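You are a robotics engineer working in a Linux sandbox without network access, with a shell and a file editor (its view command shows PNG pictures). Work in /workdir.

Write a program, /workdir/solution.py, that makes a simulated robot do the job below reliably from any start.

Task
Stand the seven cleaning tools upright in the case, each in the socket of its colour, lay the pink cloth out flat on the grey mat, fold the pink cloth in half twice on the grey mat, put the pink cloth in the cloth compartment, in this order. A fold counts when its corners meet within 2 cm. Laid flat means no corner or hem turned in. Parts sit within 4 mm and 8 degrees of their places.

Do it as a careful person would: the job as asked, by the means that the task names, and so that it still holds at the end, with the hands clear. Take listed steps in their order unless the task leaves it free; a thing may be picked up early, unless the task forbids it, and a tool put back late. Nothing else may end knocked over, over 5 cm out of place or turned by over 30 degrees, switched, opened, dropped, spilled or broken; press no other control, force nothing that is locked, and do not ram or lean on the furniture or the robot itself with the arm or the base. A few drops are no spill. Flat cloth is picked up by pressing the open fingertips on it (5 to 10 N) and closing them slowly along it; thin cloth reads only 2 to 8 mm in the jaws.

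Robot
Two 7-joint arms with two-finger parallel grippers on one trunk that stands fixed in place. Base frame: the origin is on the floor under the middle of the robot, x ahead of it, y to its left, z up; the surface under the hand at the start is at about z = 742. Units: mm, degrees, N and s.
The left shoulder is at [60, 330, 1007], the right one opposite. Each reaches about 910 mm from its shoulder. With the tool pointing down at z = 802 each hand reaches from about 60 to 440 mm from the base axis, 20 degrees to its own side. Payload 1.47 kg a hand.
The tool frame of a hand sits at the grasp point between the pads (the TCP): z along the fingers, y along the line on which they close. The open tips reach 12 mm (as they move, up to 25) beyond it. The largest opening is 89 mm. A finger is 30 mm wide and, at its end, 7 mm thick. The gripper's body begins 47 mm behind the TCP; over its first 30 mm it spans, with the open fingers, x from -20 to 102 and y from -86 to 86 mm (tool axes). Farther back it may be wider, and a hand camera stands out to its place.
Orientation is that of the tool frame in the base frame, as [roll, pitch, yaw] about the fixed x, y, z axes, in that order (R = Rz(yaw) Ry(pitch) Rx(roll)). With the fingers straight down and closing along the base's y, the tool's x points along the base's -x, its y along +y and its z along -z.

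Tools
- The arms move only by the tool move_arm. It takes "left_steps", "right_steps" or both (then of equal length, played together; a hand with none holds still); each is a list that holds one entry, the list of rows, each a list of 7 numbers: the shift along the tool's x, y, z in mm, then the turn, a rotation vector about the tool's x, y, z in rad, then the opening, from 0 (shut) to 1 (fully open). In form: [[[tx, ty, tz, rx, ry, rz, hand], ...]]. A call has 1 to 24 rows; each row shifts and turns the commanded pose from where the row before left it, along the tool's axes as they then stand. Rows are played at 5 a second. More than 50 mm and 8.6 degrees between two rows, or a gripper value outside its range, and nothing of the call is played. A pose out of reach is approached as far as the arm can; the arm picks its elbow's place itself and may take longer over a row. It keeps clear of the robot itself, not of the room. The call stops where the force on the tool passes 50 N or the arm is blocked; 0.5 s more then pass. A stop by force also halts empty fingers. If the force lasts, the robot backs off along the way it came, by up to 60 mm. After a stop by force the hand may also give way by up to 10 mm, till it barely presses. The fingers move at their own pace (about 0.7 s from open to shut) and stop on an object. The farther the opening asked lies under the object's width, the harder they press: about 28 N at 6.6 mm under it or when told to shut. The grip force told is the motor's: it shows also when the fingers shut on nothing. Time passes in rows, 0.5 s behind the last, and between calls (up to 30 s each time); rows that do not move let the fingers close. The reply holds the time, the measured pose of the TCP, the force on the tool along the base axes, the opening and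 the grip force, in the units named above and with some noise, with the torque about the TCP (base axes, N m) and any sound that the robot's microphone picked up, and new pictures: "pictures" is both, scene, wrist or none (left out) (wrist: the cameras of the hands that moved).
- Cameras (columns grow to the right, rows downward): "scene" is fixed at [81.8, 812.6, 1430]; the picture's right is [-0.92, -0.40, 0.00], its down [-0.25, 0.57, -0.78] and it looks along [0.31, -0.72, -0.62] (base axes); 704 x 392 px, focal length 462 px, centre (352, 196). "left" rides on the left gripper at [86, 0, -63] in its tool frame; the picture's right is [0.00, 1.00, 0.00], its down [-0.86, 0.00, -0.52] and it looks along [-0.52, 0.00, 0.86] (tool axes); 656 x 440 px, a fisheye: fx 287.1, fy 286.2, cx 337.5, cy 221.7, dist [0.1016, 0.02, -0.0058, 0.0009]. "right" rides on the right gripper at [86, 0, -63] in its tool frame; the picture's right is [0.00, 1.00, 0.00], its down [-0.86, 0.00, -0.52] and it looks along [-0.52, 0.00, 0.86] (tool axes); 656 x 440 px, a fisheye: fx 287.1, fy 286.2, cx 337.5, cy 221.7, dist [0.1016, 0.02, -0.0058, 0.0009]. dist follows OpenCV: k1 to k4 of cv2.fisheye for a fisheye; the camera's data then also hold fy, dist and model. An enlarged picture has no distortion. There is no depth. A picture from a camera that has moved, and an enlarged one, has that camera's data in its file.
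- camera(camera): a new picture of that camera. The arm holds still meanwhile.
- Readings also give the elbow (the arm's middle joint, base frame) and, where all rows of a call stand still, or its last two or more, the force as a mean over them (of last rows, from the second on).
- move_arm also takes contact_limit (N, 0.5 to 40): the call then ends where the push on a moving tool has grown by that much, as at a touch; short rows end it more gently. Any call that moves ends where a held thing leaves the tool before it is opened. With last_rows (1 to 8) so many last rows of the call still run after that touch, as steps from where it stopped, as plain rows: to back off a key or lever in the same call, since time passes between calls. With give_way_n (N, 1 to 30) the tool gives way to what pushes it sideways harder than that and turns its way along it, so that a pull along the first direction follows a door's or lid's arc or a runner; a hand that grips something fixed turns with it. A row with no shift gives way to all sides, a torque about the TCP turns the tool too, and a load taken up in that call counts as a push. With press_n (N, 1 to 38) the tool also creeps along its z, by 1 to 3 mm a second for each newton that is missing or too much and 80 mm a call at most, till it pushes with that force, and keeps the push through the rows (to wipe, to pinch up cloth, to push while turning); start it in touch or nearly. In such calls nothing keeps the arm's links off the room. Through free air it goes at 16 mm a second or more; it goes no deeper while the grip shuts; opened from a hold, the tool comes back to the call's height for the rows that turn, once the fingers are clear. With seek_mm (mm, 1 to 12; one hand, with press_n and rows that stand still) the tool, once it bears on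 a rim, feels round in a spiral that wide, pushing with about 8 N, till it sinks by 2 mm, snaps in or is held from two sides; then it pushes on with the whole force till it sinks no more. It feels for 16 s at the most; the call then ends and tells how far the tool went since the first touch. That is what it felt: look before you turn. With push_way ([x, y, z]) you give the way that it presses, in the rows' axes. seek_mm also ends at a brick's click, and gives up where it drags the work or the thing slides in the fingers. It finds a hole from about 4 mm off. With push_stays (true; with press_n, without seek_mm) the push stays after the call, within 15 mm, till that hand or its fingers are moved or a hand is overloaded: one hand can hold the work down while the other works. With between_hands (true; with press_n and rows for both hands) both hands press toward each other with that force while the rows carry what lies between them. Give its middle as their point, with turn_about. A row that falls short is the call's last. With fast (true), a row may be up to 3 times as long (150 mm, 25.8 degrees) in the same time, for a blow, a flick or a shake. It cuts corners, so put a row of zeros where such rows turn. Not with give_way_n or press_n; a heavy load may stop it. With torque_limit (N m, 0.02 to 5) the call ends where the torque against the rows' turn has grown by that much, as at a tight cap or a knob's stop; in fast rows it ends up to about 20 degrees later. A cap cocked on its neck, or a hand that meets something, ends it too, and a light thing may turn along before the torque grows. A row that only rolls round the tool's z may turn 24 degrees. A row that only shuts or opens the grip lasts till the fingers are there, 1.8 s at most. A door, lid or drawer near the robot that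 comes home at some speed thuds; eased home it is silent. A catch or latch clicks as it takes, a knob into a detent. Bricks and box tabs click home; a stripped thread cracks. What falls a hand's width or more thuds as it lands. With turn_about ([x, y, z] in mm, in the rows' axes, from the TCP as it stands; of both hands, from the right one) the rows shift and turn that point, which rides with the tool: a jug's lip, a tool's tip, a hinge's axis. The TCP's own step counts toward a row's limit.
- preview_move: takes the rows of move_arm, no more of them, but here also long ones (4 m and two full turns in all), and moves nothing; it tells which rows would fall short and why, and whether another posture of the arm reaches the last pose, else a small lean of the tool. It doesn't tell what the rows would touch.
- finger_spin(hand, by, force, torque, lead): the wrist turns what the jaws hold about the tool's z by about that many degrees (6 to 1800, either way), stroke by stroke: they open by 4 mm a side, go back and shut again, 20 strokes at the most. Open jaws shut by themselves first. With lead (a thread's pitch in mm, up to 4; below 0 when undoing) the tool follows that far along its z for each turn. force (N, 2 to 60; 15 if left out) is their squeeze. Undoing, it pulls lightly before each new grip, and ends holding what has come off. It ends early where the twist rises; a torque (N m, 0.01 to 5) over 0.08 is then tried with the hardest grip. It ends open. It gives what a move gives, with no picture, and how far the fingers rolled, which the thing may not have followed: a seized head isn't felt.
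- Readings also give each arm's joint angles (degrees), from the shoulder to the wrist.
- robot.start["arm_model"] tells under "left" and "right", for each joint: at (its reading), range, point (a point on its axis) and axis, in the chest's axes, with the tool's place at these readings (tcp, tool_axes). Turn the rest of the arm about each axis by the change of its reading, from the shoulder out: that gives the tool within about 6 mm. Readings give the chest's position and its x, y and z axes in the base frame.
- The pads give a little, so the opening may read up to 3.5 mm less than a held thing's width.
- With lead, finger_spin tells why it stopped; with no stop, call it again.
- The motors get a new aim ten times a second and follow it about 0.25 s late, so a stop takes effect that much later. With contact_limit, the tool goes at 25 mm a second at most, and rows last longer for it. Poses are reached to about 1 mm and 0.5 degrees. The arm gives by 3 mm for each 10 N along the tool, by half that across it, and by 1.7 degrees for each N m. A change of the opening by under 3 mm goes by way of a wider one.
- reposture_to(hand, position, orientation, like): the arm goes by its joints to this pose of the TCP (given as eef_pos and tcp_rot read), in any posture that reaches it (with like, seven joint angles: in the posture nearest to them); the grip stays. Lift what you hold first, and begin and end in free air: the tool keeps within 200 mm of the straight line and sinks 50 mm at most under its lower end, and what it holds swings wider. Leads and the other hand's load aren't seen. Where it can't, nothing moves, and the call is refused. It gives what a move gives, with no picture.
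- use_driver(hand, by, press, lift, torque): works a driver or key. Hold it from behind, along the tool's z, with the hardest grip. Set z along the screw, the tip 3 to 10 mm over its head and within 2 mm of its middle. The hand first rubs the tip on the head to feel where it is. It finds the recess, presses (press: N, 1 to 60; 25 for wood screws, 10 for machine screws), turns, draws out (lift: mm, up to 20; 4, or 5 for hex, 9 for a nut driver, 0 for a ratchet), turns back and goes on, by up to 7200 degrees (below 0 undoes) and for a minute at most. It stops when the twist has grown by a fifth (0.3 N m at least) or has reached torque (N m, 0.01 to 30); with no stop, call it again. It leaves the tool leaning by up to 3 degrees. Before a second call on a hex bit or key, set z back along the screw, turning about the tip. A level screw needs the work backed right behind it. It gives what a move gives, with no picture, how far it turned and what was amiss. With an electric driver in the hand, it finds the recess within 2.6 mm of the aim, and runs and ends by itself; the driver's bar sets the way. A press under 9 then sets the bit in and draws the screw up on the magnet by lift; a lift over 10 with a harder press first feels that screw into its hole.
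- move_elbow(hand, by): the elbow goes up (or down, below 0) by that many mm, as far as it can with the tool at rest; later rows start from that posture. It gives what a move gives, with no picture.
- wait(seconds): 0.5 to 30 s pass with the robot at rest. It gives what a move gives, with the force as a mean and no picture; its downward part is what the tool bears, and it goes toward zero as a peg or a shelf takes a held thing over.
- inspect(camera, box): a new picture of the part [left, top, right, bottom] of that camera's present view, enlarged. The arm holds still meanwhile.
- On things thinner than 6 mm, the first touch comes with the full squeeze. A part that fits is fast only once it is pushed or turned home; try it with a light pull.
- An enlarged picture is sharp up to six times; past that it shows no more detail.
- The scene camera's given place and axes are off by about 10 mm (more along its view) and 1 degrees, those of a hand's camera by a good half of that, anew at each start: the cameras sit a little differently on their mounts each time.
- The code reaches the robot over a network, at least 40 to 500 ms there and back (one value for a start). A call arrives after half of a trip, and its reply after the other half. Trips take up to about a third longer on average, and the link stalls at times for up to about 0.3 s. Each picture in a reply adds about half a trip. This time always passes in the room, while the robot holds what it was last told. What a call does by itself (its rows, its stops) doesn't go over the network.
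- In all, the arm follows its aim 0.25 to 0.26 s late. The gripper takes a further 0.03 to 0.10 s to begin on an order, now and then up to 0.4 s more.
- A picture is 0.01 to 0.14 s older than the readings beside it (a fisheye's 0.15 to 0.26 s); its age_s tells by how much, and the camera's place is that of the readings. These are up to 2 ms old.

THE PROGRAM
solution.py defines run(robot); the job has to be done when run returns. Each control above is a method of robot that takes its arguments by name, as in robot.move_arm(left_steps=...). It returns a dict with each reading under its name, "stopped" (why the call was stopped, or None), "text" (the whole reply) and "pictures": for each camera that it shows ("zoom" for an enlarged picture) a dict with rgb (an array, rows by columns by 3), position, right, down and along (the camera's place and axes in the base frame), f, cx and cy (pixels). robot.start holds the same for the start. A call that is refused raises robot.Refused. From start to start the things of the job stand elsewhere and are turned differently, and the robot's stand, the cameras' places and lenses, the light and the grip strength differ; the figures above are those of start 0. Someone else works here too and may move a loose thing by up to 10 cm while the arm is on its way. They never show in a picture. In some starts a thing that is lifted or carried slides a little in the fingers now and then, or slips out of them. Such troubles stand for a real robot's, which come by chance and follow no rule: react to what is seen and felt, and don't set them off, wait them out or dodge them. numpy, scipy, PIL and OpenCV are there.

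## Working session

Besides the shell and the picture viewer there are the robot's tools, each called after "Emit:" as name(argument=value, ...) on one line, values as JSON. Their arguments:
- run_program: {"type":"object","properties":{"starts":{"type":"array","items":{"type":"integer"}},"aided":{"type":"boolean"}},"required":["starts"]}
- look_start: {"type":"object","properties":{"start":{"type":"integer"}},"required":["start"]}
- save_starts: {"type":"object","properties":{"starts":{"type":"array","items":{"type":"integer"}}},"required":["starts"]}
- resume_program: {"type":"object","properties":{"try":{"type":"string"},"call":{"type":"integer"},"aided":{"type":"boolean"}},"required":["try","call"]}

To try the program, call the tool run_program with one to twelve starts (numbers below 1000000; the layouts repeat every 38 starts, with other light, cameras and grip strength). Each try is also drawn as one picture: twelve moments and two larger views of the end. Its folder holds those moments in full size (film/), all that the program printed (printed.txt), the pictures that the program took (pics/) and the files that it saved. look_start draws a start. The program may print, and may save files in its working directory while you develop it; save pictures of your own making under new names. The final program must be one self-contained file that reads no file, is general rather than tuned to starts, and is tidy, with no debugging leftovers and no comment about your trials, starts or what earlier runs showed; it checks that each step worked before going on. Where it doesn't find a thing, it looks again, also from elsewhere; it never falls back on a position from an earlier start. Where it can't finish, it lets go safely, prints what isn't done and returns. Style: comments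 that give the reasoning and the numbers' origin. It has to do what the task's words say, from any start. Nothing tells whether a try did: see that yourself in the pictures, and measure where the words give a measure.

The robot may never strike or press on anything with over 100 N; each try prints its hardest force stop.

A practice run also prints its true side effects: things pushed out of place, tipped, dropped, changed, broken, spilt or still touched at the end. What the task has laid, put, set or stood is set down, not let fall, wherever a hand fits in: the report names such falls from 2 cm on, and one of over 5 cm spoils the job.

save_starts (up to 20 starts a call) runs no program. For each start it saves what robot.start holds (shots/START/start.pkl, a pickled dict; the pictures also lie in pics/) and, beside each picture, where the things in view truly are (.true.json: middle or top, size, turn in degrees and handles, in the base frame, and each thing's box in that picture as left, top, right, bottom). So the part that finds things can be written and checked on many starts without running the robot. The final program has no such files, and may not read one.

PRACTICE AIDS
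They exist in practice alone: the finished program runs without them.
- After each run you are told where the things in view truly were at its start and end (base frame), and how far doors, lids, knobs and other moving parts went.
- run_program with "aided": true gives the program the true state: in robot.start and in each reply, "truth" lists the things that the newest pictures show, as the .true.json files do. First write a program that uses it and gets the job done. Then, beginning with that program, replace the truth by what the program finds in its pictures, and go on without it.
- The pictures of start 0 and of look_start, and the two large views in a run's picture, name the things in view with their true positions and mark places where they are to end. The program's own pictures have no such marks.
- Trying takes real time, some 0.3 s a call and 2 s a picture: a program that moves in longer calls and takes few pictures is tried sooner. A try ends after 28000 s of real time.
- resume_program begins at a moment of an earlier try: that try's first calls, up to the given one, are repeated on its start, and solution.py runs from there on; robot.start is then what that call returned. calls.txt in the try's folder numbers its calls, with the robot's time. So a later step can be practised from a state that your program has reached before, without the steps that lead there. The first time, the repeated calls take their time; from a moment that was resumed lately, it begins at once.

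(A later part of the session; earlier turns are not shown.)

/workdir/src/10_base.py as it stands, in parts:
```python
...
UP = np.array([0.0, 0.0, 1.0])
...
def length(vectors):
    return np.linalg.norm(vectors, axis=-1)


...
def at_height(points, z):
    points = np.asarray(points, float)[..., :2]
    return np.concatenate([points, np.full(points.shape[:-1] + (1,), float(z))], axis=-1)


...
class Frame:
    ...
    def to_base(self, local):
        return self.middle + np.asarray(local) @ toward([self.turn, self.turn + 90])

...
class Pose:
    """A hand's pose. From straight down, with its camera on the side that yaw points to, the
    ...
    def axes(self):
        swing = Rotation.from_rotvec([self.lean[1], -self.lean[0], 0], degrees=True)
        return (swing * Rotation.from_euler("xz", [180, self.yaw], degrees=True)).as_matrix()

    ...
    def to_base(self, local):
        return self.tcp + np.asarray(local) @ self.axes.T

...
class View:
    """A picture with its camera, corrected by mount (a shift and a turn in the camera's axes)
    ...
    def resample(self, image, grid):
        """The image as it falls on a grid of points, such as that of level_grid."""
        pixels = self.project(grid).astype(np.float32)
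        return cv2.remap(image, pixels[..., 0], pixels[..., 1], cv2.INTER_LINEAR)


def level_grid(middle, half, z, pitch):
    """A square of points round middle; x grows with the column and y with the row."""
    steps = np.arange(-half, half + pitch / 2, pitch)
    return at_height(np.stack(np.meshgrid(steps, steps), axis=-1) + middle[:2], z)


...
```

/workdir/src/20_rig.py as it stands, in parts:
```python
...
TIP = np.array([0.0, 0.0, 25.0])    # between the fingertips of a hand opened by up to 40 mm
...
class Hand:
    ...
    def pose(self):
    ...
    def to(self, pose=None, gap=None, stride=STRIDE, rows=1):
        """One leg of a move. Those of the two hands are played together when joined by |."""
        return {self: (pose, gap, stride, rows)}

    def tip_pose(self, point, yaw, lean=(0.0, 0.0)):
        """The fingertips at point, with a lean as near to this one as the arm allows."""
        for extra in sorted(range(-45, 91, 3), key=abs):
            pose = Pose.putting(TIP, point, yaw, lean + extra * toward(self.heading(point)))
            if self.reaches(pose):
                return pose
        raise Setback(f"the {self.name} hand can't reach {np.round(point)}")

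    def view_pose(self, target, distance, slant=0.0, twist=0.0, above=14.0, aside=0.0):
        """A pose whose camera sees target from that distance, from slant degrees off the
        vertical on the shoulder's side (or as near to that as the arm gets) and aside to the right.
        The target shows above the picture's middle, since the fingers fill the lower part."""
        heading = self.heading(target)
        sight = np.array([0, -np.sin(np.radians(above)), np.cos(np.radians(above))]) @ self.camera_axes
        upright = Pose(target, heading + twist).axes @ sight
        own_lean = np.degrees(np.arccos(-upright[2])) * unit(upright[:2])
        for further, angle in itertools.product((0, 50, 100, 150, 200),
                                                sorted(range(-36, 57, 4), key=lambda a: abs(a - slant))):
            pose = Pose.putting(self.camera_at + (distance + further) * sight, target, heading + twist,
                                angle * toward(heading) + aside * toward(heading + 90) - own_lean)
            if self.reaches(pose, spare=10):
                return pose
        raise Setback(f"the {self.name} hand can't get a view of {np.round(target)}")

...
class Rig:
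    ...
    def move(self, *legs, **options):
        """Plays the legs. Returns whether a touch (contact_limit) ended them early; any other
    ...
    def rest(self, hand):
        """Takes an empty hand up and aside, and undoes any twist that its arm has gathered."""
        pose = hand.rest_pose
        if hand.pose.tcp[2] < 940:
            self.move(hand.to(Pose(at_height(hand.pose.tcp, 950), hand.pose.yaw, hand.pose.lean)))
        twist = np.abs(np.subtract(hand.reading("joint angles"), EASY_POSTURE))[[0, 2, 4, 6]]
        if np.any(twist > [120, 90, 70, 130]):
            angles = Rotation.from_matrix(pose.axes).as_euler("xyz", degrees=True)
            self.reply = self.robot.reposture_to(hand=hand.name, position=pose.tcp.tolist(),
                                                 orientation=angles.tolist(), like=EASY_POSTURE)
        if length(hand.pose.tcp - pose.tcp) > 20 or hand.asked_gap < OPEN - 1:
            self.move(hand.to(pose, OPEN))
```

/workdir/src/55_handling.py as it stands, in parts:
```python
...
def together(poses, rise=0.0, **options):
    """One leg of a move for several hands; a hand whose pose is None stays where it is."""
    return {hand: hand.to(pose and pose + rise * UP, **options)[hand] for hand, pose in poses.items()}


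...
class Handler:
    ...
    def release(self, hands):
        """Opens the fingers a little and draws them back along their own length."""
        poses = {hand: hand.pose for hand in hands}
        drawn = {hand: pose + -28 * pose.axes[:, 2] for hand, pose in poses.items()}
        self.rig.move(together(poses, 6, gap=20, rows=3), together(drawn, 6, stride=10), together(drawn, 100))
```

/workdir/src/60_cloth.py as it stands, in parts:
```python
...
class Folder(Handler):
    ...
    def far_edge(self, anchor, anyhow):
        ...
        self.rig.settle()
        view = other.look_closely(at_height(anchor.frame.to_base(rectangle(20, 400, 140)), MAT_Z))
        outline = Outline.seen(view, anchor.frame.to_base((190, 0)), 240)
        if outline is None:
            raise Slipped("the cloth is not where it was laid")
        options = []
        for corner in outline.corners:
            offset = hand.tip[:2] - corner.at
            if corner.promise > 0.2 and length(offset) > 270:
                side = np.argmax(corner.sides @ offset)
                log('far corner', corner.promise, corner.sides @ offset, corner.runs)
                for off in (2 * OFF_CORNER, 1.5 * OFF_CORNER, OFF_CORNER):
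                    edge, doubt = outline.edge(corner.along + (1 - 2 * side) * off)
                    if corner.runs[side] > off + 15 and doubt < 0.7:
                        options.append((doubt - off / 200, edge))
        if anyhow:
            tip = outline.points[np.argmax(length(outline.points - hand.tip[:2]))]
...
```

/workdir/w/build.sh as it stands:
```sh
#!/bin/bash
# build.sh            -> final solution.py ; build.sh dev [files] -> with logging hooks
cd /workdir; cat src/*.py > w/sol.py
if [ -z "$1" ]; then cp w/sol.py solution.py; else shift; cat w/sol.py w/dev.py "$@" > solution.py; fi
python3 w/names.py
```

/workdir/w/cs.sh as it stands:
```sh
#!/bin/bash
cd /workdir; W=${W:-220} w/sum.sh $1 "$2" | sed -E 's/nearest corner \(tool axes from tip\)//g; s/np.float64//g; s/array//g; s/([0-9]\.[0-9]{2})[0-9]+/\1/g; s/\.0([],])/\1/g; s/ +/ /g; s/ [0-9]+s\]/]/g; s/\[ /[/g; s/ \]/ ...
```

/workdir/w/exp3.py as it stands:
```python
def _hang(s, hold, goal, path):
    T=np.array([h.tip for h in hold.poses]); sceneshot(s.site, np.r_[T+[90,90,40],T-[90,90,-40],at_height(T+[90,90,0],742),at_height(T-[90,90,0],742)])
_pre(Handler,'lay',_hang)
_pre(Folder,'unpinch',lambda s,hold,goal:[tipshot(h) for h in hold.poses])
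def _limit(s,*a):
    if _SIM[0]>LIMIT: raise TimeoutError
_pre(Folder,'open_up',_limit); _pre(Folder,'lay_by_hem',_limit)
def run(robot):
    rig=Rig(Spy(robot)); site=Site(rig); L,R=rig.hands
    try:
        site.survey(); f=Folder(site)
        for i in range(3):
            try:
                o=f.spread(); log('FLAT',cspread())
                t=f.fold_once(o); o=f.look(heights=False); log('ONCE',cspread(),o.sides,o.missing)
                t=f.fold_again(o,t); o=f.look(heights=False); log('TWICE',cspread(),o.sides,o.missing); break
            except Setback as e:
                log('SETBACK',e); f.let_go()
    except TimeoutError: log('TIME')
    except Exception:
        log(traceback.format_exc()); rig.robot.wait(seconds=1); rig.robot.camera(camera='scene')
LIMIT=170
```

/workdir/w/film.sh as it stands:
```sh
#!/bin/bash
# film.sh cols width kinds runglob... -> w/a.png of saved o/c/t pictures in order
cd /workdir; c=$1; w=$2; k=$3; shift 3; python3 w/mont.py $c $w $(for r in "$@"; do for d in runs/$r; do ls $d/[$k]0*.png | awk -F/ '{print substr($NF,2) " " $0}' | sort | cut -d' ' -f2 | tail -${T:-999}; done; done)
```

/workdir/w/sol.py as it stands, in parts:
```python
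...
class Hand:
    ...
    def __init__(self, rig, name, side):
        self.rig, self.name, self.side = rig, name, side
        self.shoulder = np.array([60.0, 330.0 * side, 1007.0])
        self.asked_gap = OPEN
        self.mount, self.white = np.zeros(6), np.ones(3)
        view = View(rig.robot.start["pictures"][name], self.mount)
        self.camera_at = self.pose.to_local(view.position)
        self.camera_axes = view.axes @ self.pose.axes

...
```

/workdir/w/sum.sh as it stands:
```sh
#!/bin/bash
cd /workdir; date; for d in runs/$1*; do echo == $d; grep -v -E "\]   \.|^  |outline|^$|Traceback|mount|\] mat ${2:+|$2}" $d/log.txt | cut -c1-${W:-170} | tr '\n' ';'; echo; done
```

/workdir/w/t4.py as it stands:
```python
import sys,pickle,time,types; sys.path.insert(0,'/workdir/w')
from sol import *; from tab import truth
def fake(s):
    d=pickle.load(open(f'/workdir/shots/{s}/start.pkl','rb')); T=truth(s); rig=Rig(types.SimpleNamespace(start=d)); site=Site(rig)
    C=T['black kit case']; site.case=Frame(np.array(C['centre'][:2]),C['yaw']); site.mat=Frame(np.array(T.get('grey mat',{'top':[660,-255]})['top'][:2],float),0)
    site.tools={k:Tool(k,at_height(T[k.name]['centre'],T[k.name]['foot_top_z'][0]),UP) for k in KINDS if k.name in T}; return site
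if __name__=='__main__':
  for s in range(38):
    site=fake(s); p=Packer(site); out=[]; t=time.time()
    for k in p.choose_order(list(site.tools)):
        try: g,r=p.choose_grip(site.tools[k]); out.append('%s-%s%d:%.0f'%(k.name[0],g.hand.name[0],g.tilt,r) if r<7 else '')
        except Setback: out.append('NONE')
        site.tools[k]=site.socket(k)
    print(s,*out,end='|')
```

View /workdir/w/a.png

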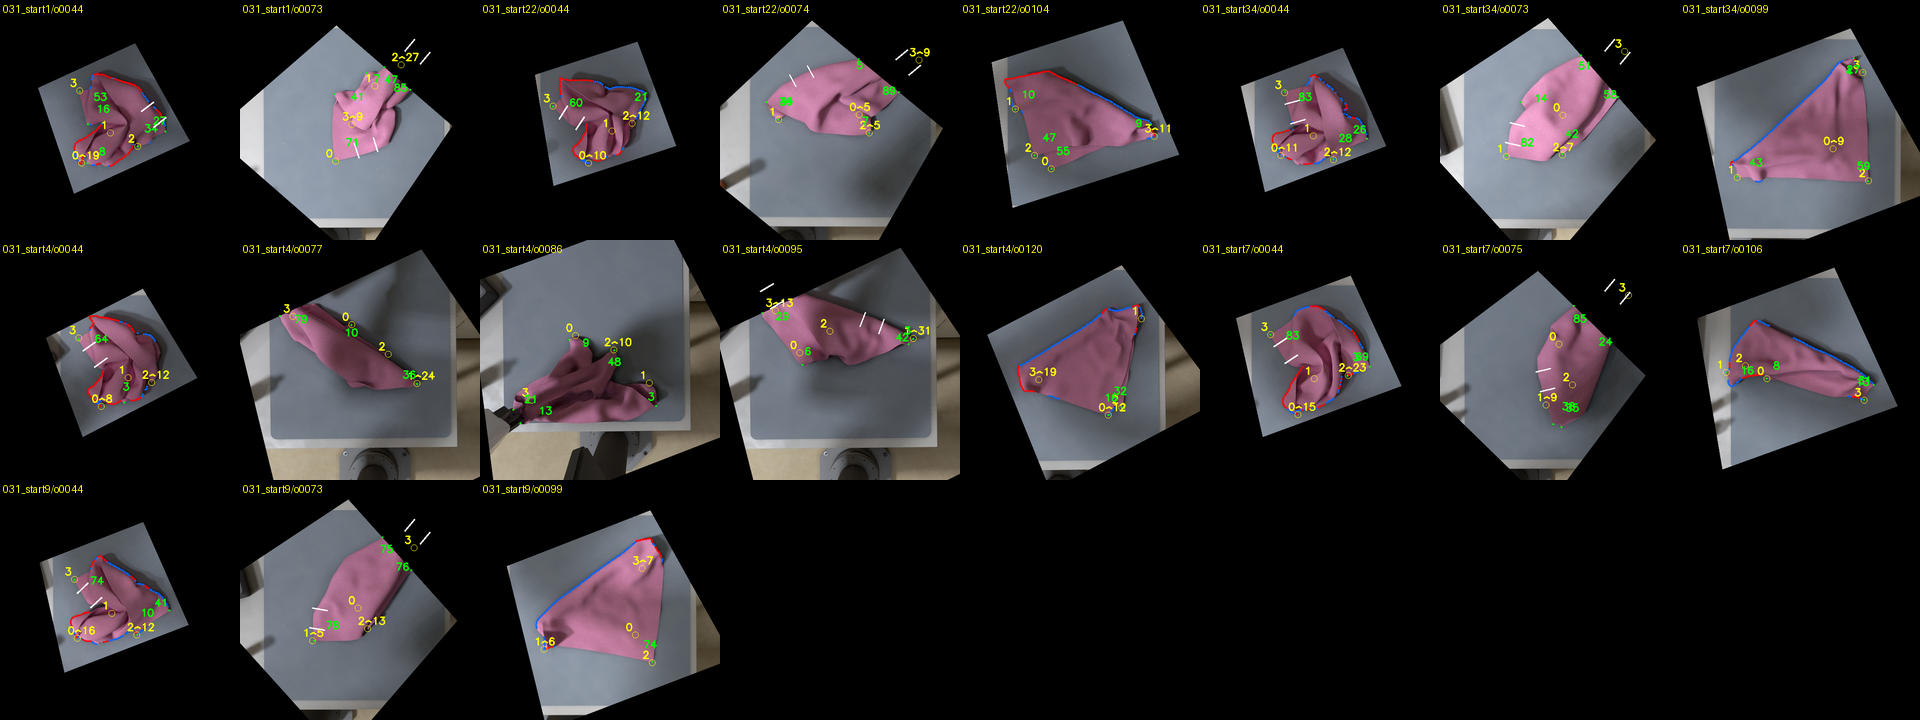

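```bash
cd /workdir && w/film.sh 6 320 ts '031_start34' '031_start9' '031_start7' '031_start22' 031_start4; grep -E '^\[(8[6-9]|9[0-6]) ' runs/031_start7/log.txt | cut -c1-330; grep -E '^\[(8[8-9]|9[0-1]) ' runs/031_start1/log.txt | cut -c1-330
```

```text
[86 171s] pinched l 4.3 corner [-3.9 28.2 17.1]
[87 174s]   . elbow 0  4r L [ 529.7 -134.2  794.1] F[0.2 0.4 0.2] g4.3/3 J[ 28  52  26  73 -23  60 -21]  
[88 179s]   . e_arm 24  16r L [ 505.2    6.4 1021. ] F[0.2 0.7 0.6] g4.3/3 J[   3   18   40   90  -12   77 -102] R [ 443.6 -192.9 1020. ] F[-0.4  0.5 -0.4] g2.9/4 J[ 10 -14   8 123   2  71 -54]  
[89 180s]   . e_arm 2  4r L [ 502.4   18.1 1020.3] F[ 1.1 -0.3  0.3] g4.3/3 J[   0   16   41   93  -11   76 -114] R [ 402.7 -171.5 1017.9] F[-0.4  0.7 -0.1] g2.9/3 J[ 11 -20  12 128   4  71 -40]  
[90 183s]   . e_arm 24 {'contact_limit': 2} 8r L [ 513.4   37.8 1020.8] F[ 0.1 -1.3 -0.1] g4.3/4 J[  -2   15   40   93  -10   76 -116] R [ 392.4 -187.1 1020.7] F[ 1.   1.7 -0.2] g2.9/3 J[ 11 -23  10 130   4  72 -42]  stopped in row 10 (left hand): the force on the tool changed by as much as was asked; the commanded pose now l
[91 184s]   . e_arm 1  2r L [ 513.7   35.  1020.7] F[ 0.7 -0.9  0.5] g4.3/3 J[  -2   16   40   93  -10   75 -117] R [ 394.5 -185.2 1021. ] F[0.7 1.1 0.4] g2.9/3 J[ 11 -22  11 130   4  72 -41]  
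[91 184s] taut 228.95 251.38
[93 188s]   . e_arm 8  6r L [ 408.    92.7 1021. ] F[-0.7 -0.7  0.7] g4.3/3 J[  -7  -14   37  119    8   72 -129] R [ 290.4 -128.1 1021.7] F[ 0.9  1.2 -0.3] g2.9/4 J[ 18 -36  18 138  11  77 -30]  
[94 192s]   . e_arm 20  13r L [646.2 -39.3 781.8] F[-1.3 -1.6  1.1] g4.3/3 J[  20   67   28   46  -26   75 -116] R [ 534.  -264.5  779.4] F[0.4 0.2 0. ] g2.9/4 J[  0  32   2 104  13  66 -66]  
[95 194s]   . elbow 0  4r L [645.8 -38.9 780.7] F[-0.9 -1.9 -0.4] g4.3/3 J[  23   66   20   47  -18   74 -118]  
[96 196s]   . e_arm 8  5r L [648.3 -41.2 880.6] F[-0.3 -0.7 -0.1] g20.1/0 J[  28   70   19   21  -17   94 -122] R [ 542.8 -271.7  901.6] F[ 0.3 -0.2  0.3] g20.2/0 J[ -1  24   2  96  12  82 -63]  
[96 196s] SETBACK the left arm fell short
[89 174s]   . e_arm 8  6r L [ 315.  -155.8 1021.8] F[ 1.1 -1.1  0. ] g2.2/28 J[-64 -29 110  89  28  81  39] R [ 482.2 -360.5 1020.3] F[-0.9  0.6  0.7] g2.6/27 J[ 26 -12 -28 119  -6  71  64]  
[90 179s]   . e_arm 20  13r L [532.7  23.6 778.2] F[ 1.6 -0.8  0.8] g2.2/28 J[-122  -50  135   91   57   77  -12] R [ 692.8 -184.4  780.1] F[-1.   0.4  2. ] g2.6/28 J[ 25  66 -19  47   7  83  76]  
[91 181s]   . e_arm 8  5r L [542.4  32.3 903. ] F[-0.7 -0.4  0.7] g20.1/0 J[-122  -41  129   85   50   88   -6] R [ 697.6 -176.2  860.1] F[-0.8 -0.6  1.1] g19.7/0 J[ 21  72 -18  20   6 102  77]  
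[91 181s] SETBACK the right arm fell short
```

View /workdir/w/a.png

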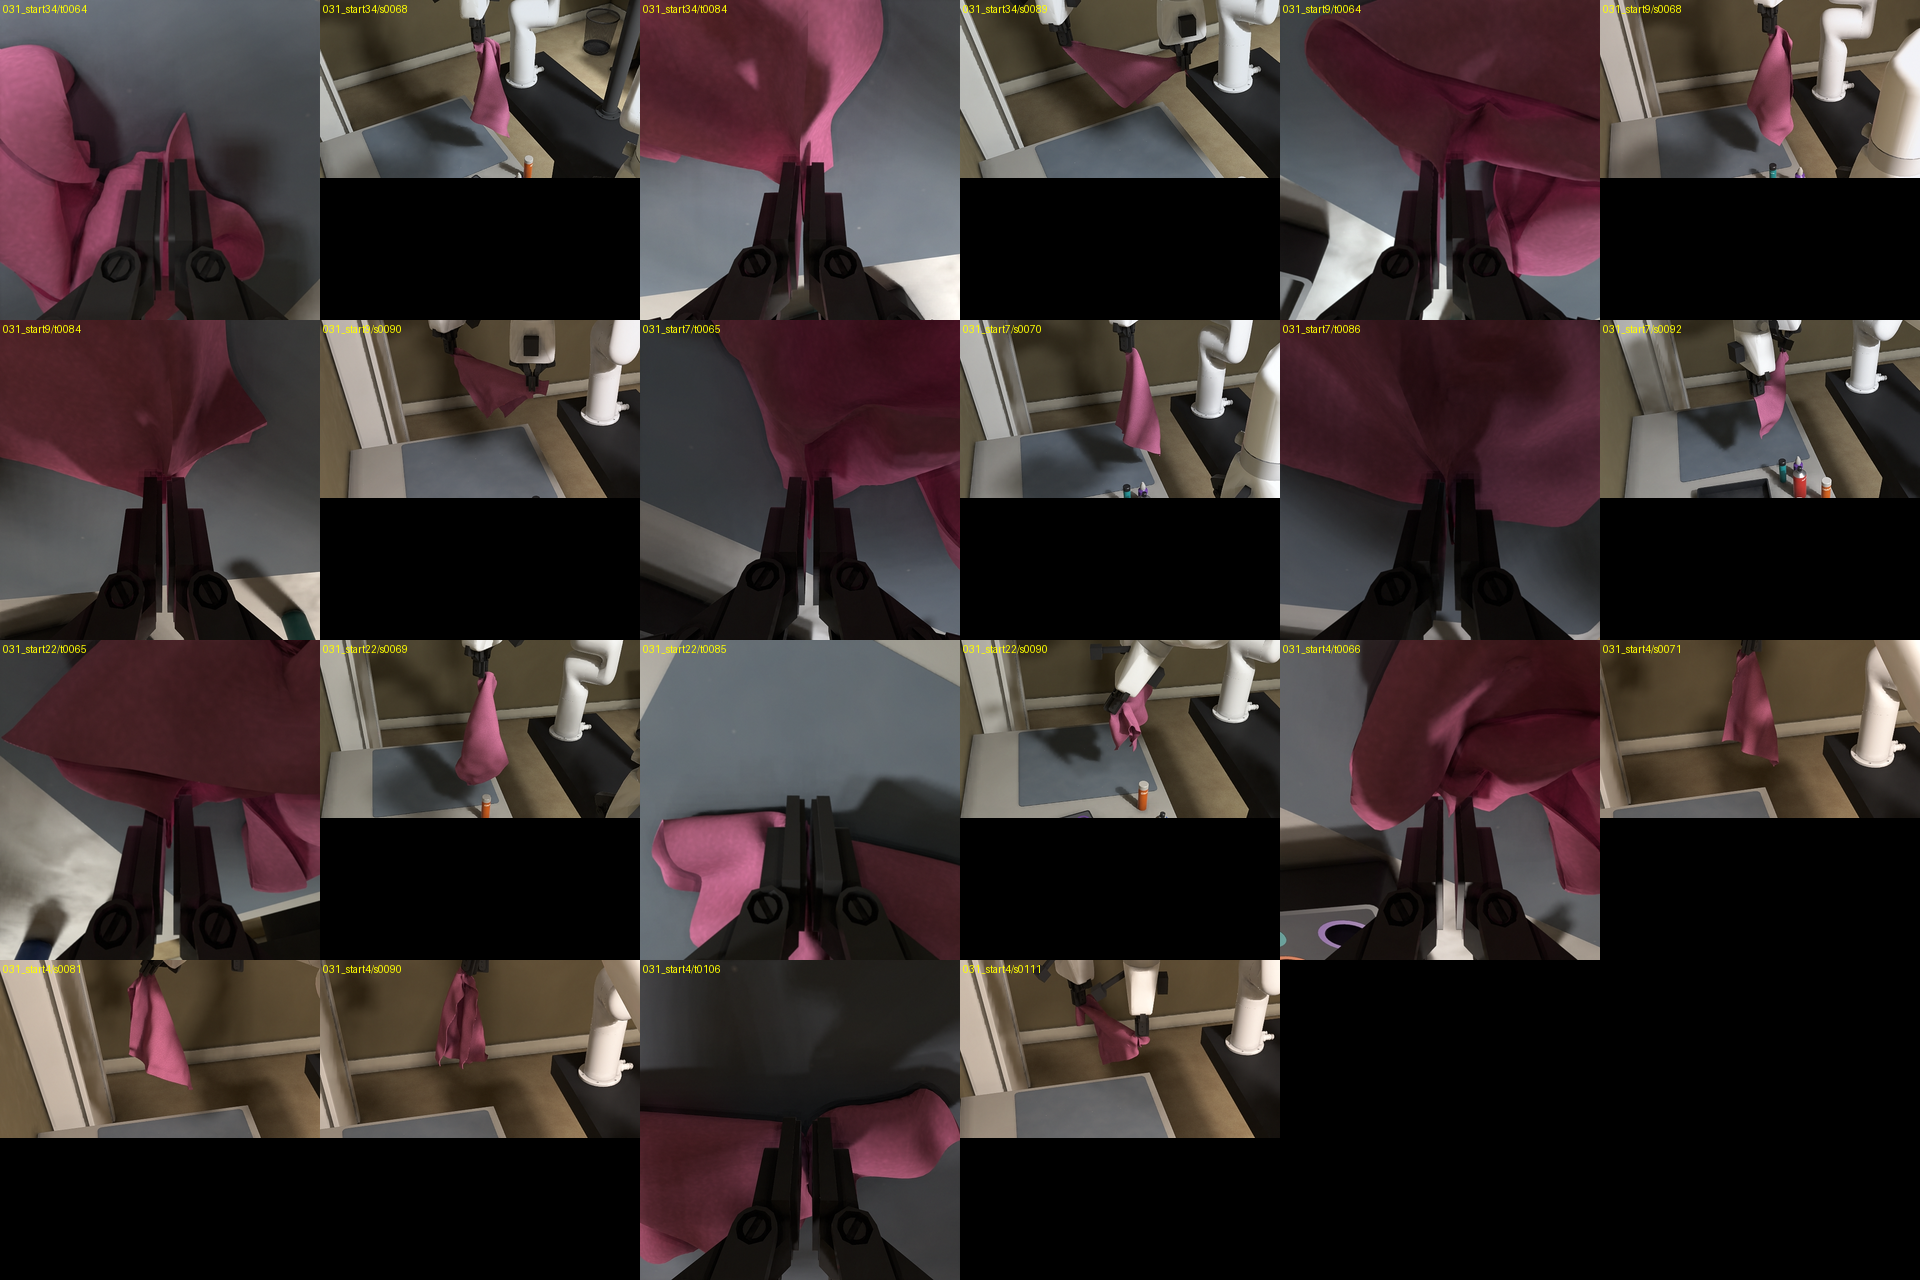

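```bash
cd /workdir && python3 - <<'EOF'
def sub(p,a,b):
    s=open(p).read(); assert a in s,a; open(p,'w').write(s.replace(a,b))
sub('src/20_rig.py','''    def view_pose(''','''    def raised(self, pose, by):
        """That pose higher up, leaning out further if the arm needs it."""
        return self.tip_pose(pose.to_base(TIP) + by * UP, pose.yaw, pose.lean)

    def view_pose(''')
sub('src/20_rig.py','''self.move(hand.to(Pose(at_height(hand.pose.tcp, 950), hand.pose.yaw, hand.pose.lean)))''','''self.move(hand.to(hand.raised(hand.pose, 950 - hand.pose.tcp[2])))''')
sub('src/55_handling.py','''        drawn = {hand: pose + -28 * pose.axes[:, 2] for hand, pose in poses.items()}
        self.rig.move(together(poses, 6, gap=20, rows=3), together(drawn, 6, stride=10), together(drawn, 100))''','''        drawn = {hand: hand.raised(pose + -28 * pose.axes[:, 2], 6) for hand, pose in poses.items()}
        self.rig.move(together(poses, 6, gap=20, rows=3), together(drawn, stride=10),
                      together({hand: hand.raised(pose, 90) for hand, pose in drawn.items()}))''')
sub('src/60_cloth.py','corner.promise > 0.2 and length(offset) > 270','corner.promise > 0.55 and length(offset) > 270')
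EOF
cat > w/sub.py <<'EOF'
def sub(p,a,b):
    p='/workdir/'+p; s=open(p).read(); assert s.count(a)==1,(s.count(a),a); open(p,'w').write(s.replace(a,b))
def between(p,a,b,new):
    p='/workdir/'+p; s=open(p).read(); i=s.index(a); j=s.index(b,i) if b else len(s); open(p,'w').write(s[:i]+new+s[j:])
EOF
sed -i 's/LIMIT=170/LIMIT=330/' w/exp3.py; w/build.sh dev w/exp3.py
```

```text
(no output)
```

Emit:
run_program(starts=[4,7,9,22,34], aided=true)

```text
start 4: the program ran to its end; ended at 407 s after 219 calls; force stops 0; side effects: none; picture: runs/032_start4/film.png
truly, at the start (base frame, mm): black kit case middle [718.0, 302.0, 755.0], turned 44.0 degrees; blue screen spray middle [492.0, 196.0, 788.0], turned 156.0 degrees; red air duster middle [598.0, 531.0, 792.0], turned 18.0 degrees; purple dropper bottle middle [480.0, 323.0, 779.0], turned -3.0 degrees; yellow keyboard brush middle [434.0, 333.0, 783.0], turned -75.0 degrees; green gel pot middle [496.0, 499.0, 768.0], turned 178.0 degrees; orange swab tube middle [497.0, 370.0, 782.0], turned 173.0 degrees; teal lens pen middle [446.0, 446.0, 778.0], turned 94.0 degrees; pink cloth middle [662.0, -2.0, 762.0], its own corners [[577.0, 43.0, 750.0], [634.0, -9.0, 743.0], [624.0, -56.0, 754.0], [714.0, 90.0, 743.0]], 24% lying open; grey mat top [610.0, -55.0, 742.0], turned -90.0 degrees; cloth compartment top [757.0, 340.0, 746.0], turned 44.0 degrees
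truly, at the end (base frame, mm): black kit case middle [718.0, 302.0, 755.0], turned 44.0 degrees; blue screen spray middle [492.0, 196.0, 788.0], turned 156.0 degrees; red air duster middle [598.0, 531.0, 792.0], turned 18.0 degrees; purple dropper bottle middle [480.0, 323.0, 779.0], turned -3.0 degrees; yellow keyboard brush middle [434.0, 333.0, 783.0], turned -75.0 degrees; green gel pot middle [496.0, 499.0, 768.0], turned 178.0 degrees; orange swab tube middle [497.0, 370.0, 782.0], turned 173.0 degrees; teal lens pen middle [446.0, 446.0, 778.0], turned 94.0 degrees; pink cloth middle [628.0, -35.0, 751.0], its own corners [[652.0, -158.0, 743.0], [480.0, -42.0, 743.0], [555.0, 48.0, 749.0], [617.0, -45.0, 754.0]], 52% lying open; grey mat top [610.0, -55.0, 742.0], turned -90.0 degrees; cloth compartment top [757.0, 340.0, 746.0], turned 44.0 degrees
truly, parts that move: light switch rocker turns from -7 (shut) to 7 (open) degrees: 7 at the start, 7 to 7 on the way, 7 at the end

start 7: the program ran to its end; ended at 491 s after 217 calls; force stops 0; side effects: none; picture: runs/032_start7/film.png
truly, at the start (base frame, mm): black kit case middle [618.0, 244.0, 755.0], turned -94.0 degrees; blue screen spray middle [405.0, 447.0, 788.0], turned 42.0 degrees; red air duster middle [441.0, 161.0, 792.0], turned -107.0 degrees; purple dropper bottle middle [427.0, 94.0, 779.0], turned -81.0 degrees; yellow keyboard brush middle [385.0, 283.0, 783.0], turned -88.0 degrees; green gel pot middle [462.0, 235.0, 768.0], turned 141.0 degrees; orange swab tube middle [383.0, 205.0, 782.0], turned 174.0 degrees; teal lens pen middle [472.0, 94.0, 778.0], turned 41.0 degrees; pink cloth middle [587.0, -113.0, 760.0], its own corners [[494.0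, -69.0, 757.0], [564.0, -99.0, 743.0], [570.0, -166.0, 765.0], [652.0, -12.0, 743.0]], 32% lying open; grey mat top [560.0, -155.0, 742.0], turned -90.0 degrees; cloth compartment top [615.0, 189.0, 746.0], turned -94.0 degrees
truly, at the end (base frame, mm): black kit case middle [618.0, 244.0, 755.0], turned -94.0 degrees; blue screen spray middle [405.0, 447.0, 788.0], turned 42.0 degrees; red air duster middle [441.0, 161.0, 792.0], turned -107.0 degrees; purple dropper bottle middle [427.0, 94.0, 779.0], turned -81.0 degrees; yellow keyboard brush middle [385.0, 283.0, 783.0], turned -88.0 degrees; green gel pot middle [462.0, 235.0, 768.0], turned 141.0 degrees; orange swab tube middle [383.0, 205.0, 782.0], turned 174.0 degrees; teal lens pen middle [472.0, 94.0, 778.0], turned 41.0 degrees; pink cloth middle [541.0, -109.0, 750.0], its own corners [[590.0, -10.0, 753.0], [461.0, -27.0, 743.0], [472.0, -249.0, 743.0], [487.0, -108.0, 743.0]], 51% lying open; grey mat top [560.0, -155.0, 742.0], turned -90.0 degrees; cloth compartment top [615.0, 189.0, 746.0], turned -94.0 degrees
truly, parts that move: light switch rocker turns from -7 (shut) to 7 (open) degrees: 7 at the start, 7 to 7 on the way, 7 at the end

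start 9: the program ran to its end; ended at 387 s after 189 calls; force stops 0; side effects: none; picture: runs/032_start9/film.png
truly, at the start (base frame, mm): black kit case middle [580.0, 220.0, 755.0], turned -75.0 degrees; blue screen spray middle [399.0, 236.0, 788.0], turned -19.0 degrees; red air duster middle [461.0, 443.0, 792.0], turned 116.0 degrees; purple dropper bottle middle [333.0, 117.0, 779.0], turned -136.0 degrees; yellow keyboard brush middle [421.0, 291.0, 783.0], turned -114.0 degrees; green gel pot middle [369.0, 367.0, 768.0], turned 124.0 degrees; orange swab tube middle [402.0, 175.0, 782.0], turned 165.0 degrees; teal lens pen middle [400.0, 84.0, 778.0], turned 121.0 degrees; pink cloth middle [501.0, -100.0, 762.0], its own corners [[445.0, -28.0, 758.0], [492.0, -93.0, 743.0], [451.0, -143.0, 754.0], [560.0, -18.0, 743.0]], 26% lying open; grey mat top [510.0, -155.0, 742.0], turned -90.0 degrees; cloth compartment top [595.0, 167.0, 746.0], turned -75.0 degrees
truly, at the end (base frame, mm): black kit case middle [580.0, 220.0, 755.0], turned -75.0 degrees; blue screen spray middle [399.0, 236.0, 788.0], turned -19.0 degrees; red air duster middle [461.0, 443.0, 792.0], turned 116.0 degrees; purple dropper bottle middle [333.0, 117.0, 779.0], turned -136.0 degrees; yellow keyboard brush middle [421.0, 291.0, 783.0], turned -114.0 degrees; green gel pot middle [369.0, 367.0, 768.0], turned 124.0 degrees; orange swab tube middle [402.0, 175.0, 782.0], turned 165.0 degrees; teal lens pen middle [400.0, 84.0, 778.0], turned 121.0 degrees; pink cloth middle [519.0, -166.0, 751.0], its own corners [[407.0, -246.0, 746.0], [624.0, -289.0, 748.0], [452.0, -215.0, 744.0], [440.0, -46.0, 743.0]], 47% lying open; grey mat top [510.0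, -155.0, 742.0], turned -90.0 degrees; cloth compartment top [595.0, 167.0, 746.0], turned -75.0 degrees; teal t-shirt middle [339.0, 836.0, 784.0], its own corners (two of the hem, then the upper outer ends) [[245.0, 828.0, 744.0], [349.0, 855.0, 742.0], [258.0, 708.0, 752.0], [270.0, 896.0, 741.0]], the middle of its top edge [449.0, 804.0, 744.0], 12% lying open
truly, parts that move: light switch rocker turns from -7 (shut) to 7 (open) degrees: 7 at the start, 7 to 7 on the way, 7 at the end

start 22: the program ran to its end; ended at 334 s after 180 calls; force stops 0; side effects: none; picture: runs/032_start22/film.png
truly, at the start (base frame, mm): black kit case middle [748.0, 220.0, 755.0], turned 12.0 degrees; blue screen spray middle [466.0, 206.0, 788.0], turned -58.0 degrees; red air duster middle [613.0, 378.0, 792.0], turned 85.0 degrees; purple dropper bottle middle [470.0, 378.0, 779.0], turned 137.0 degrees; yellow keyboard brush middle [520.0, 229.0, 783.0], turned -53.0 degrees; green gel pot middle [457.0, 457.0, 768.0], turned 148.0 degrees; orange swab tube middle [481.0, 85.0, 782.0], turned -151.0 degrees; teal lens pen middle [554.0, 402.0, 778.0], turned -142.0 degrees; pink cloth middle [583.0, -103.0, 762.0], its own corners [[494.0, -73.0, 752.0], [556.0, -118.0, 743.0], [572.0, -158.0, 754.0], [605.0, 0.0, 743.0]], 25% lying open; grey mat top [610.0, -155.0, 742.0], turned -90.0 degrees; cloth compartment top [802.0, 232.0, 746.0], turned 12.0 degrees
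truly, at the end (base frame, mm): black kit case middle [748.0, 220.0, 755.0], turned 12.0 degrees; blue screen spray middle [466.0, 206.0, 788.0], turned -58.0 degrees; red air duster middle [613.0, 378.0, 792.0], turned 85.0 degrees; purple dropper bottle middle [470.0, 378.0, 779.0], turned 137.0 degrees; yellow keyboard brush middle [520.0, 229.0, 783.0], turned -53.0 degrees; green gel pot middle [457.0, 457.0, 768.0], turned 148.0 degrees; orange swab tube middle [481.0, 85.0, 782.0], turned -151.0 degrees; teal lens pen middle [554.0, 402.0, 778.0], turned -142.0 degrees; pink cloth middle [584.0, -138.0, 750.0], its own corners [[712.0, -263.0, 743.0], [469.0, -217.0, 743.0], [482.0, -79.0, 743.0], [690.0, -23.0, 752.0]], 71% lying open; grey mat top [610.0, -155.0, 742.0], turned -90.0 degrees; cloth compartment top [802.0, 232.0, 746.0], turned 12.0 degrees
truly, parts that move: light switch rocker turns from -7 (shut) to 7 (open) degrees: 7 at the start, 7 to 7 on the way, 7 at the end

start 34: the program ran to its end; ended at 345 s after 196 calls; force stops 0; side effects: none; picture: runs/032_start34/film.png
truly, at the start (base frame, mm): black kit case middle [567.0, 186.0, 755.0], turned 16.0 degrees; blue screen spray middle [556.0, 417.0, 788.0], turned -69.0 degrees; red air duster middle [351.0, 394.0, 792.0], turned -154.0 degrees; purple dropper bottle middle [362.0, 148.0, 779.0], turned -159.0 degrees; yellow keyboard brush middle [412.0, 353.0, 783.0], turned -110.0 degrees; green gel pot middle [449.0, 433.0, 768.0], turned 152.0 degrees; orange swab tube middle [311.0, 117.0, 782.0], turned -117.0 degrees; teal lens pen middle [321.0, 238.0, 778.0], turned 50.0 degrees; pink cloth middle [526.0, -104.0, 762.0], its own corners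 [[477.0, -30.0, 753.0], [516.0, -92.0, 743.0], [469.0, -133.0, 754.0], [602.0, -35.0, 743.0]], 26% lying open; grey mat top [510.0, -155.0, 742.0], turned -90.0 degrees; cloth compartment top [619.0, 201.0, 746.0], turned 16.0 degrees
truly, at the end (base frame, mm): black kit case middle [567.0, 186.0, 755.0], turned 16.0 degrees; blue screen spray middle [556.0, 417.0, 788.0], turned -69.0 degrees; red air duster middle [351.0, 394.0, 792.0], turned -154.0 degrees; purple dropper bottle middle [362.0, 148.0, 779.0], turned -159.0 degrees; yellow keyboard brush middle [412.0, 353.0, 783.0], turned -110.0 degrees; green gel pot middle [449.0, 433.0, 768.0], turned 152.0 degrees; orange swab tube middle [311.0, 117.0, 782.0], turned -117.0 degrees; teal lens pen middle [321.0, 238.0, 778.0], turned 50.0 degrees; pink cloth middle [498.0, -146.0, 751.0], its own corners [[354.0, -74.0, 743.0], [399.0, -248.0, 744.0], [637.0, -259.0, 743.0], [611.0, -56.0, 743.0]], 64% lying open; grey mat top [510.0, -155.0, 742.0], turned -90.0 degrees; cloth compartment top [619.0, 201.0, 746.0], turned 16.0 degrees
truly, parts that move: light switch rocker turns from -7 (shut) to 7 (open) degrees: 7 at the start, 7 to 7 on the way, 7 at the end
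```

```bash
cd /workdir && W=110 w/cs.sh 032 'flat\?|far corner'; w/film.sh 8 240 o '032*'
```

```text
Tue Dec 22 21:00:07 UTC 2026
== runs/032_start22
[65] pinched r 2.3 corner [6.8 -32.7 26.4];[112] pinched l 1.8 corner [-24.1 -11.9 -1.1];[115] taut 203.02 231.93;[136] hem [575.6 -21.4] 1 242.0 ((0.47),(0.12)) 2.73 4.1;[149] pinched l 4.0 corner [-17.8 -26.9 19.7];[151] pinched r 2.5 corner [-2.4 1.3 24.1];[154] taut 111.83 125.14;[180] TIME;
== runs/032_start34
[64] pinched r 2.4 corner [16.6 13.5 24.9];[84] pinched l 2.6 corner [-12.3 12.6 23.8];[88] taut 275.84 314.63;[108] hem [423.2 -14.2] 1 268.0 ((0.47),(0.13)) 1.21 0;[121] pinched l 2.2 corner [-10.3 -8.9 26.9];[123] pinched r 2.6 corner [-11.2 1.1 27.8];[126] taut 136.79 166.51;[151] hem [608. -20.1] 1 258.0 ((0.86),(0.72)) 2.78 4.7;[164] pinched l 2.3 corner [-27.4 -14. 20.1];[166] pinched r 2.1 corner [-8.8 17.6 26.3];[170] taut 124.46 124.77;[196] TIME;
== runs/032_start4
[66] pinched l 1.6 corner [-5.4 -47.7 23.9];[116] pinched r 2.3 corner [64.6 -57.7 25.8];[121] taut 196.91 211.25;[151] pinched r 2.0 corner [-7.5 60.1 17.1];[197] pinched l 9.4 corner [58.5 35.6 34.2];[200] taut 176.97 175.21;[219] TIME;
== runs/032_start7
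[65] pinched r 2.6 corner [-7.8 -13.1 22.8];[113] pinched l 2.2 corner [-36.4 48.2 23.1];[116] taut 232.99 270.42;[136] hem [429.6 -220.5] 1 254.0 ((0.08),(1.09)) 2.26 i;[147] pinched r 2.6 corner [55.1 4.1 12.8];[193] pinched l 1.9 corner [0.5 44.3 28.1];[198] taut 239.65 260.77;[217] TIME;
== runs/032_start9
[64] pinched r 2.6 corner [25. -26.4 27.1];[84] pinched l 2.3 corner [-11.5 12.7 24.2];[89] taut 253.88 298.14;[90] SETBACK the R wrist can't turn that far;[121] pinched r 3.0 corner [-23.4 -20.3 9.6];[166] pinched l 1.9 corner [13.8 57.7 25.2];[170] taut 223.52 257.84;[189] TIME;
```

View /workdir/w/a.png

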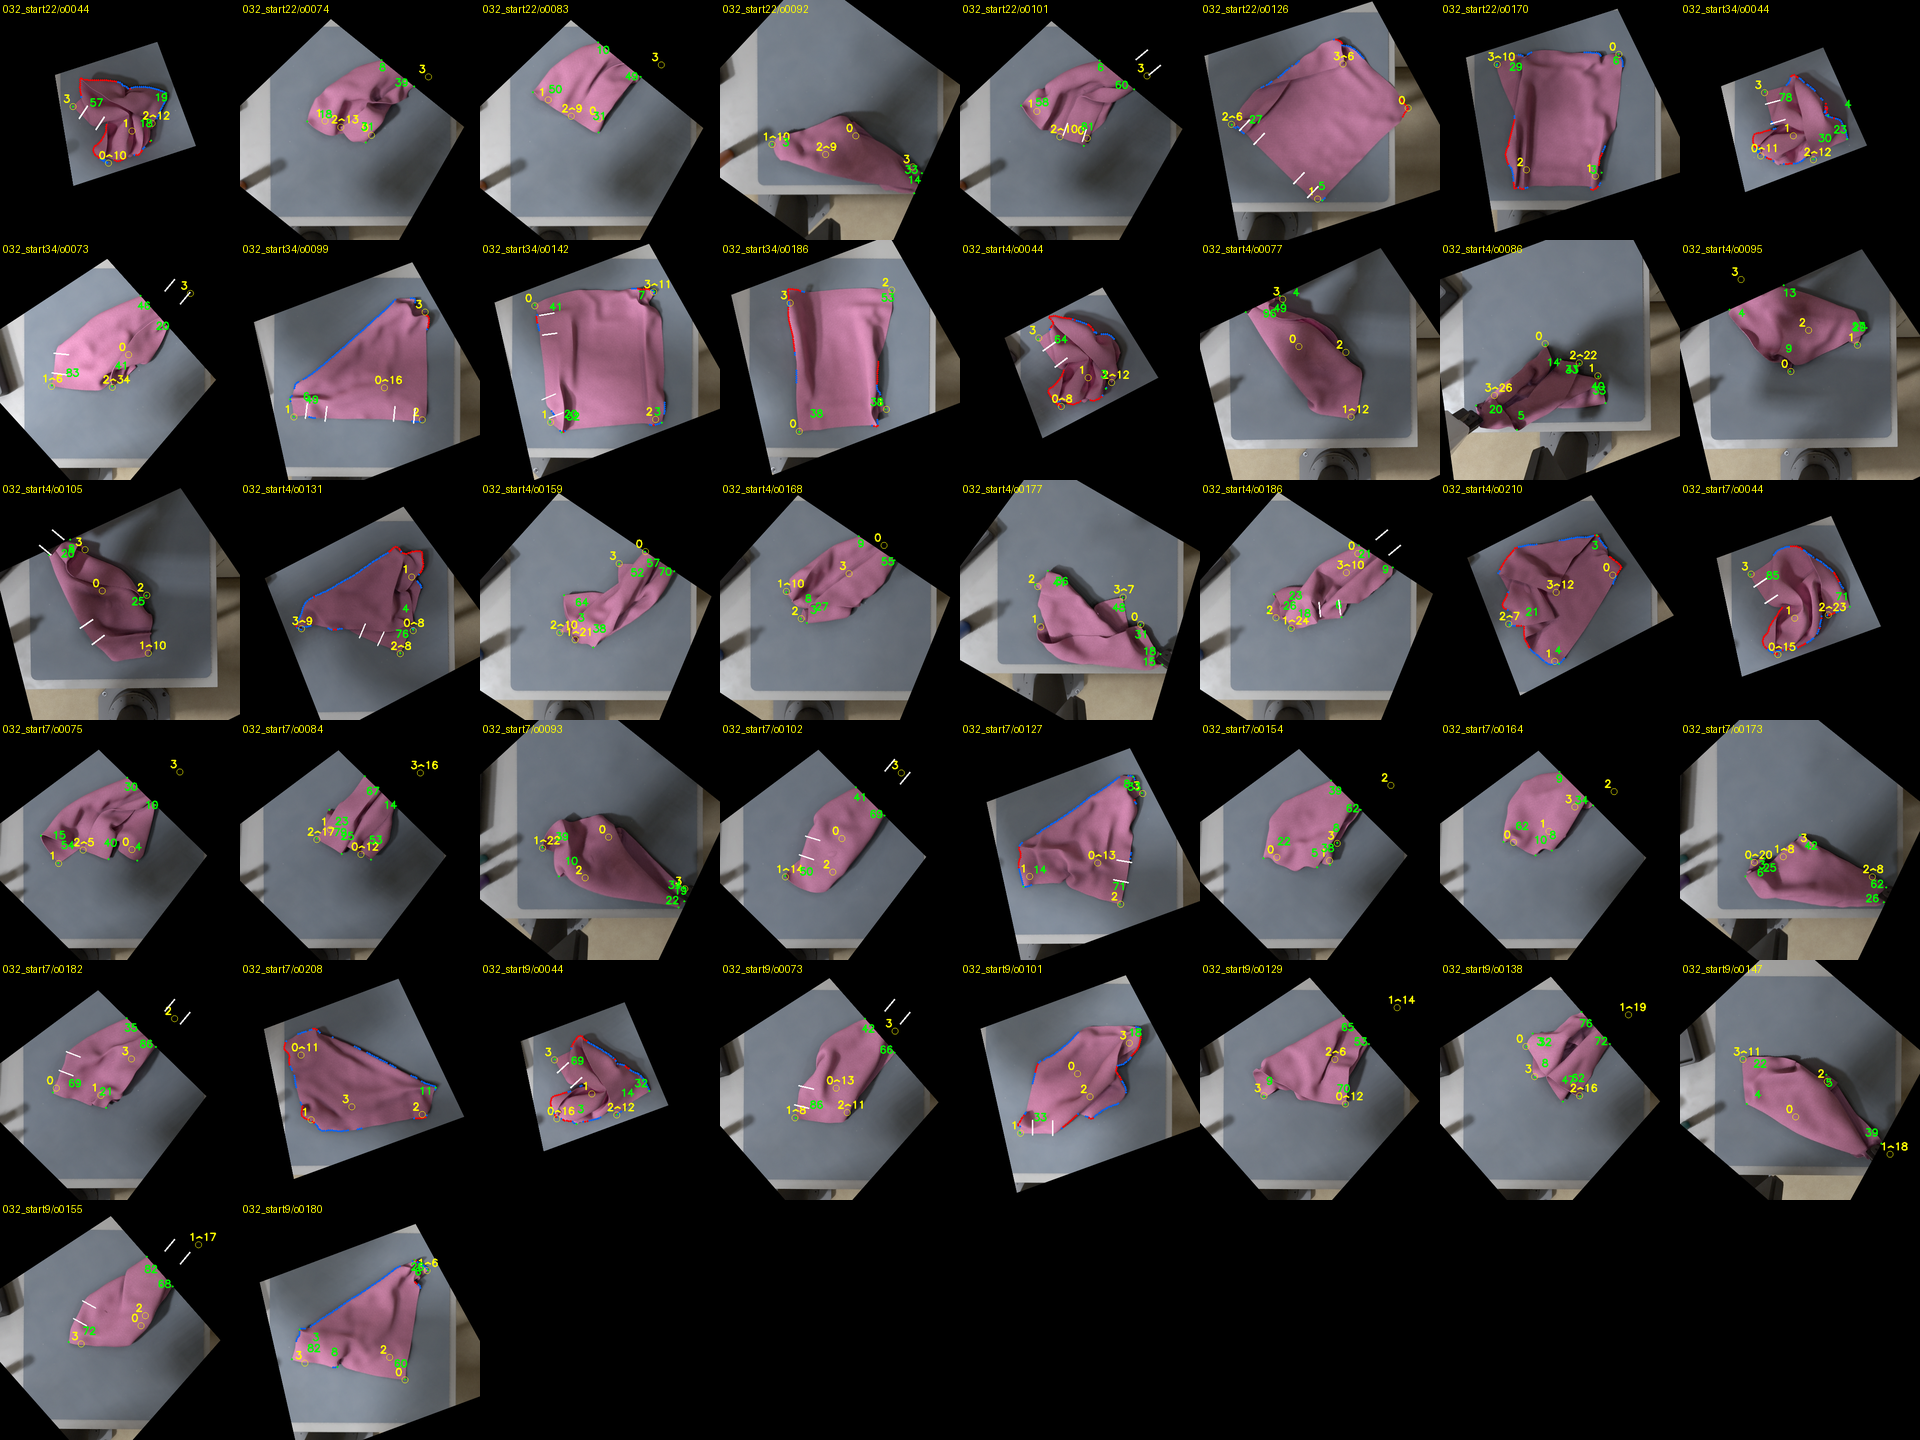

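```bash
cd /workdir; cat > w/t10.py <<'EOF'
from t4 import *
ims=[]
for s in range(38):
    site=fake(s); d=site.rig.robot.start; v=View(d['pictures']['right'],np.zeros(6)); m=site.mat.middle+[-60,-80]
    im=v.resample(v.rgb,level_grid(m,420,740,4)); im=np.ascontiguousarray((255*(im/255)**.7).astype('u1').transpose(1,0,2)[::-1,::-1,::-1])
    px=lambda p: tuple(np.rint(105-(site.mat.to_base(p)-m)[::-1]/4).astype(int).tolist())
    for p in ((-210,-192),(-210,100),(150,-192)): cv2.circle(im,px(p),2,(0,255,0),-1)
    cv2.putText(im,str(s),(2,14),0,.5,(0,255,255)); ims.append(im)
while len(ims)%8: ims.append(ims[0]*0)
cv2.imwrite('/workdir/w/a.png',np.vstack([np.hstack(ims[i:i+8]) for i in range(0,len(ims),8)]))
EOF
cd w && python3 t10.py
```

```text
(no output)
```

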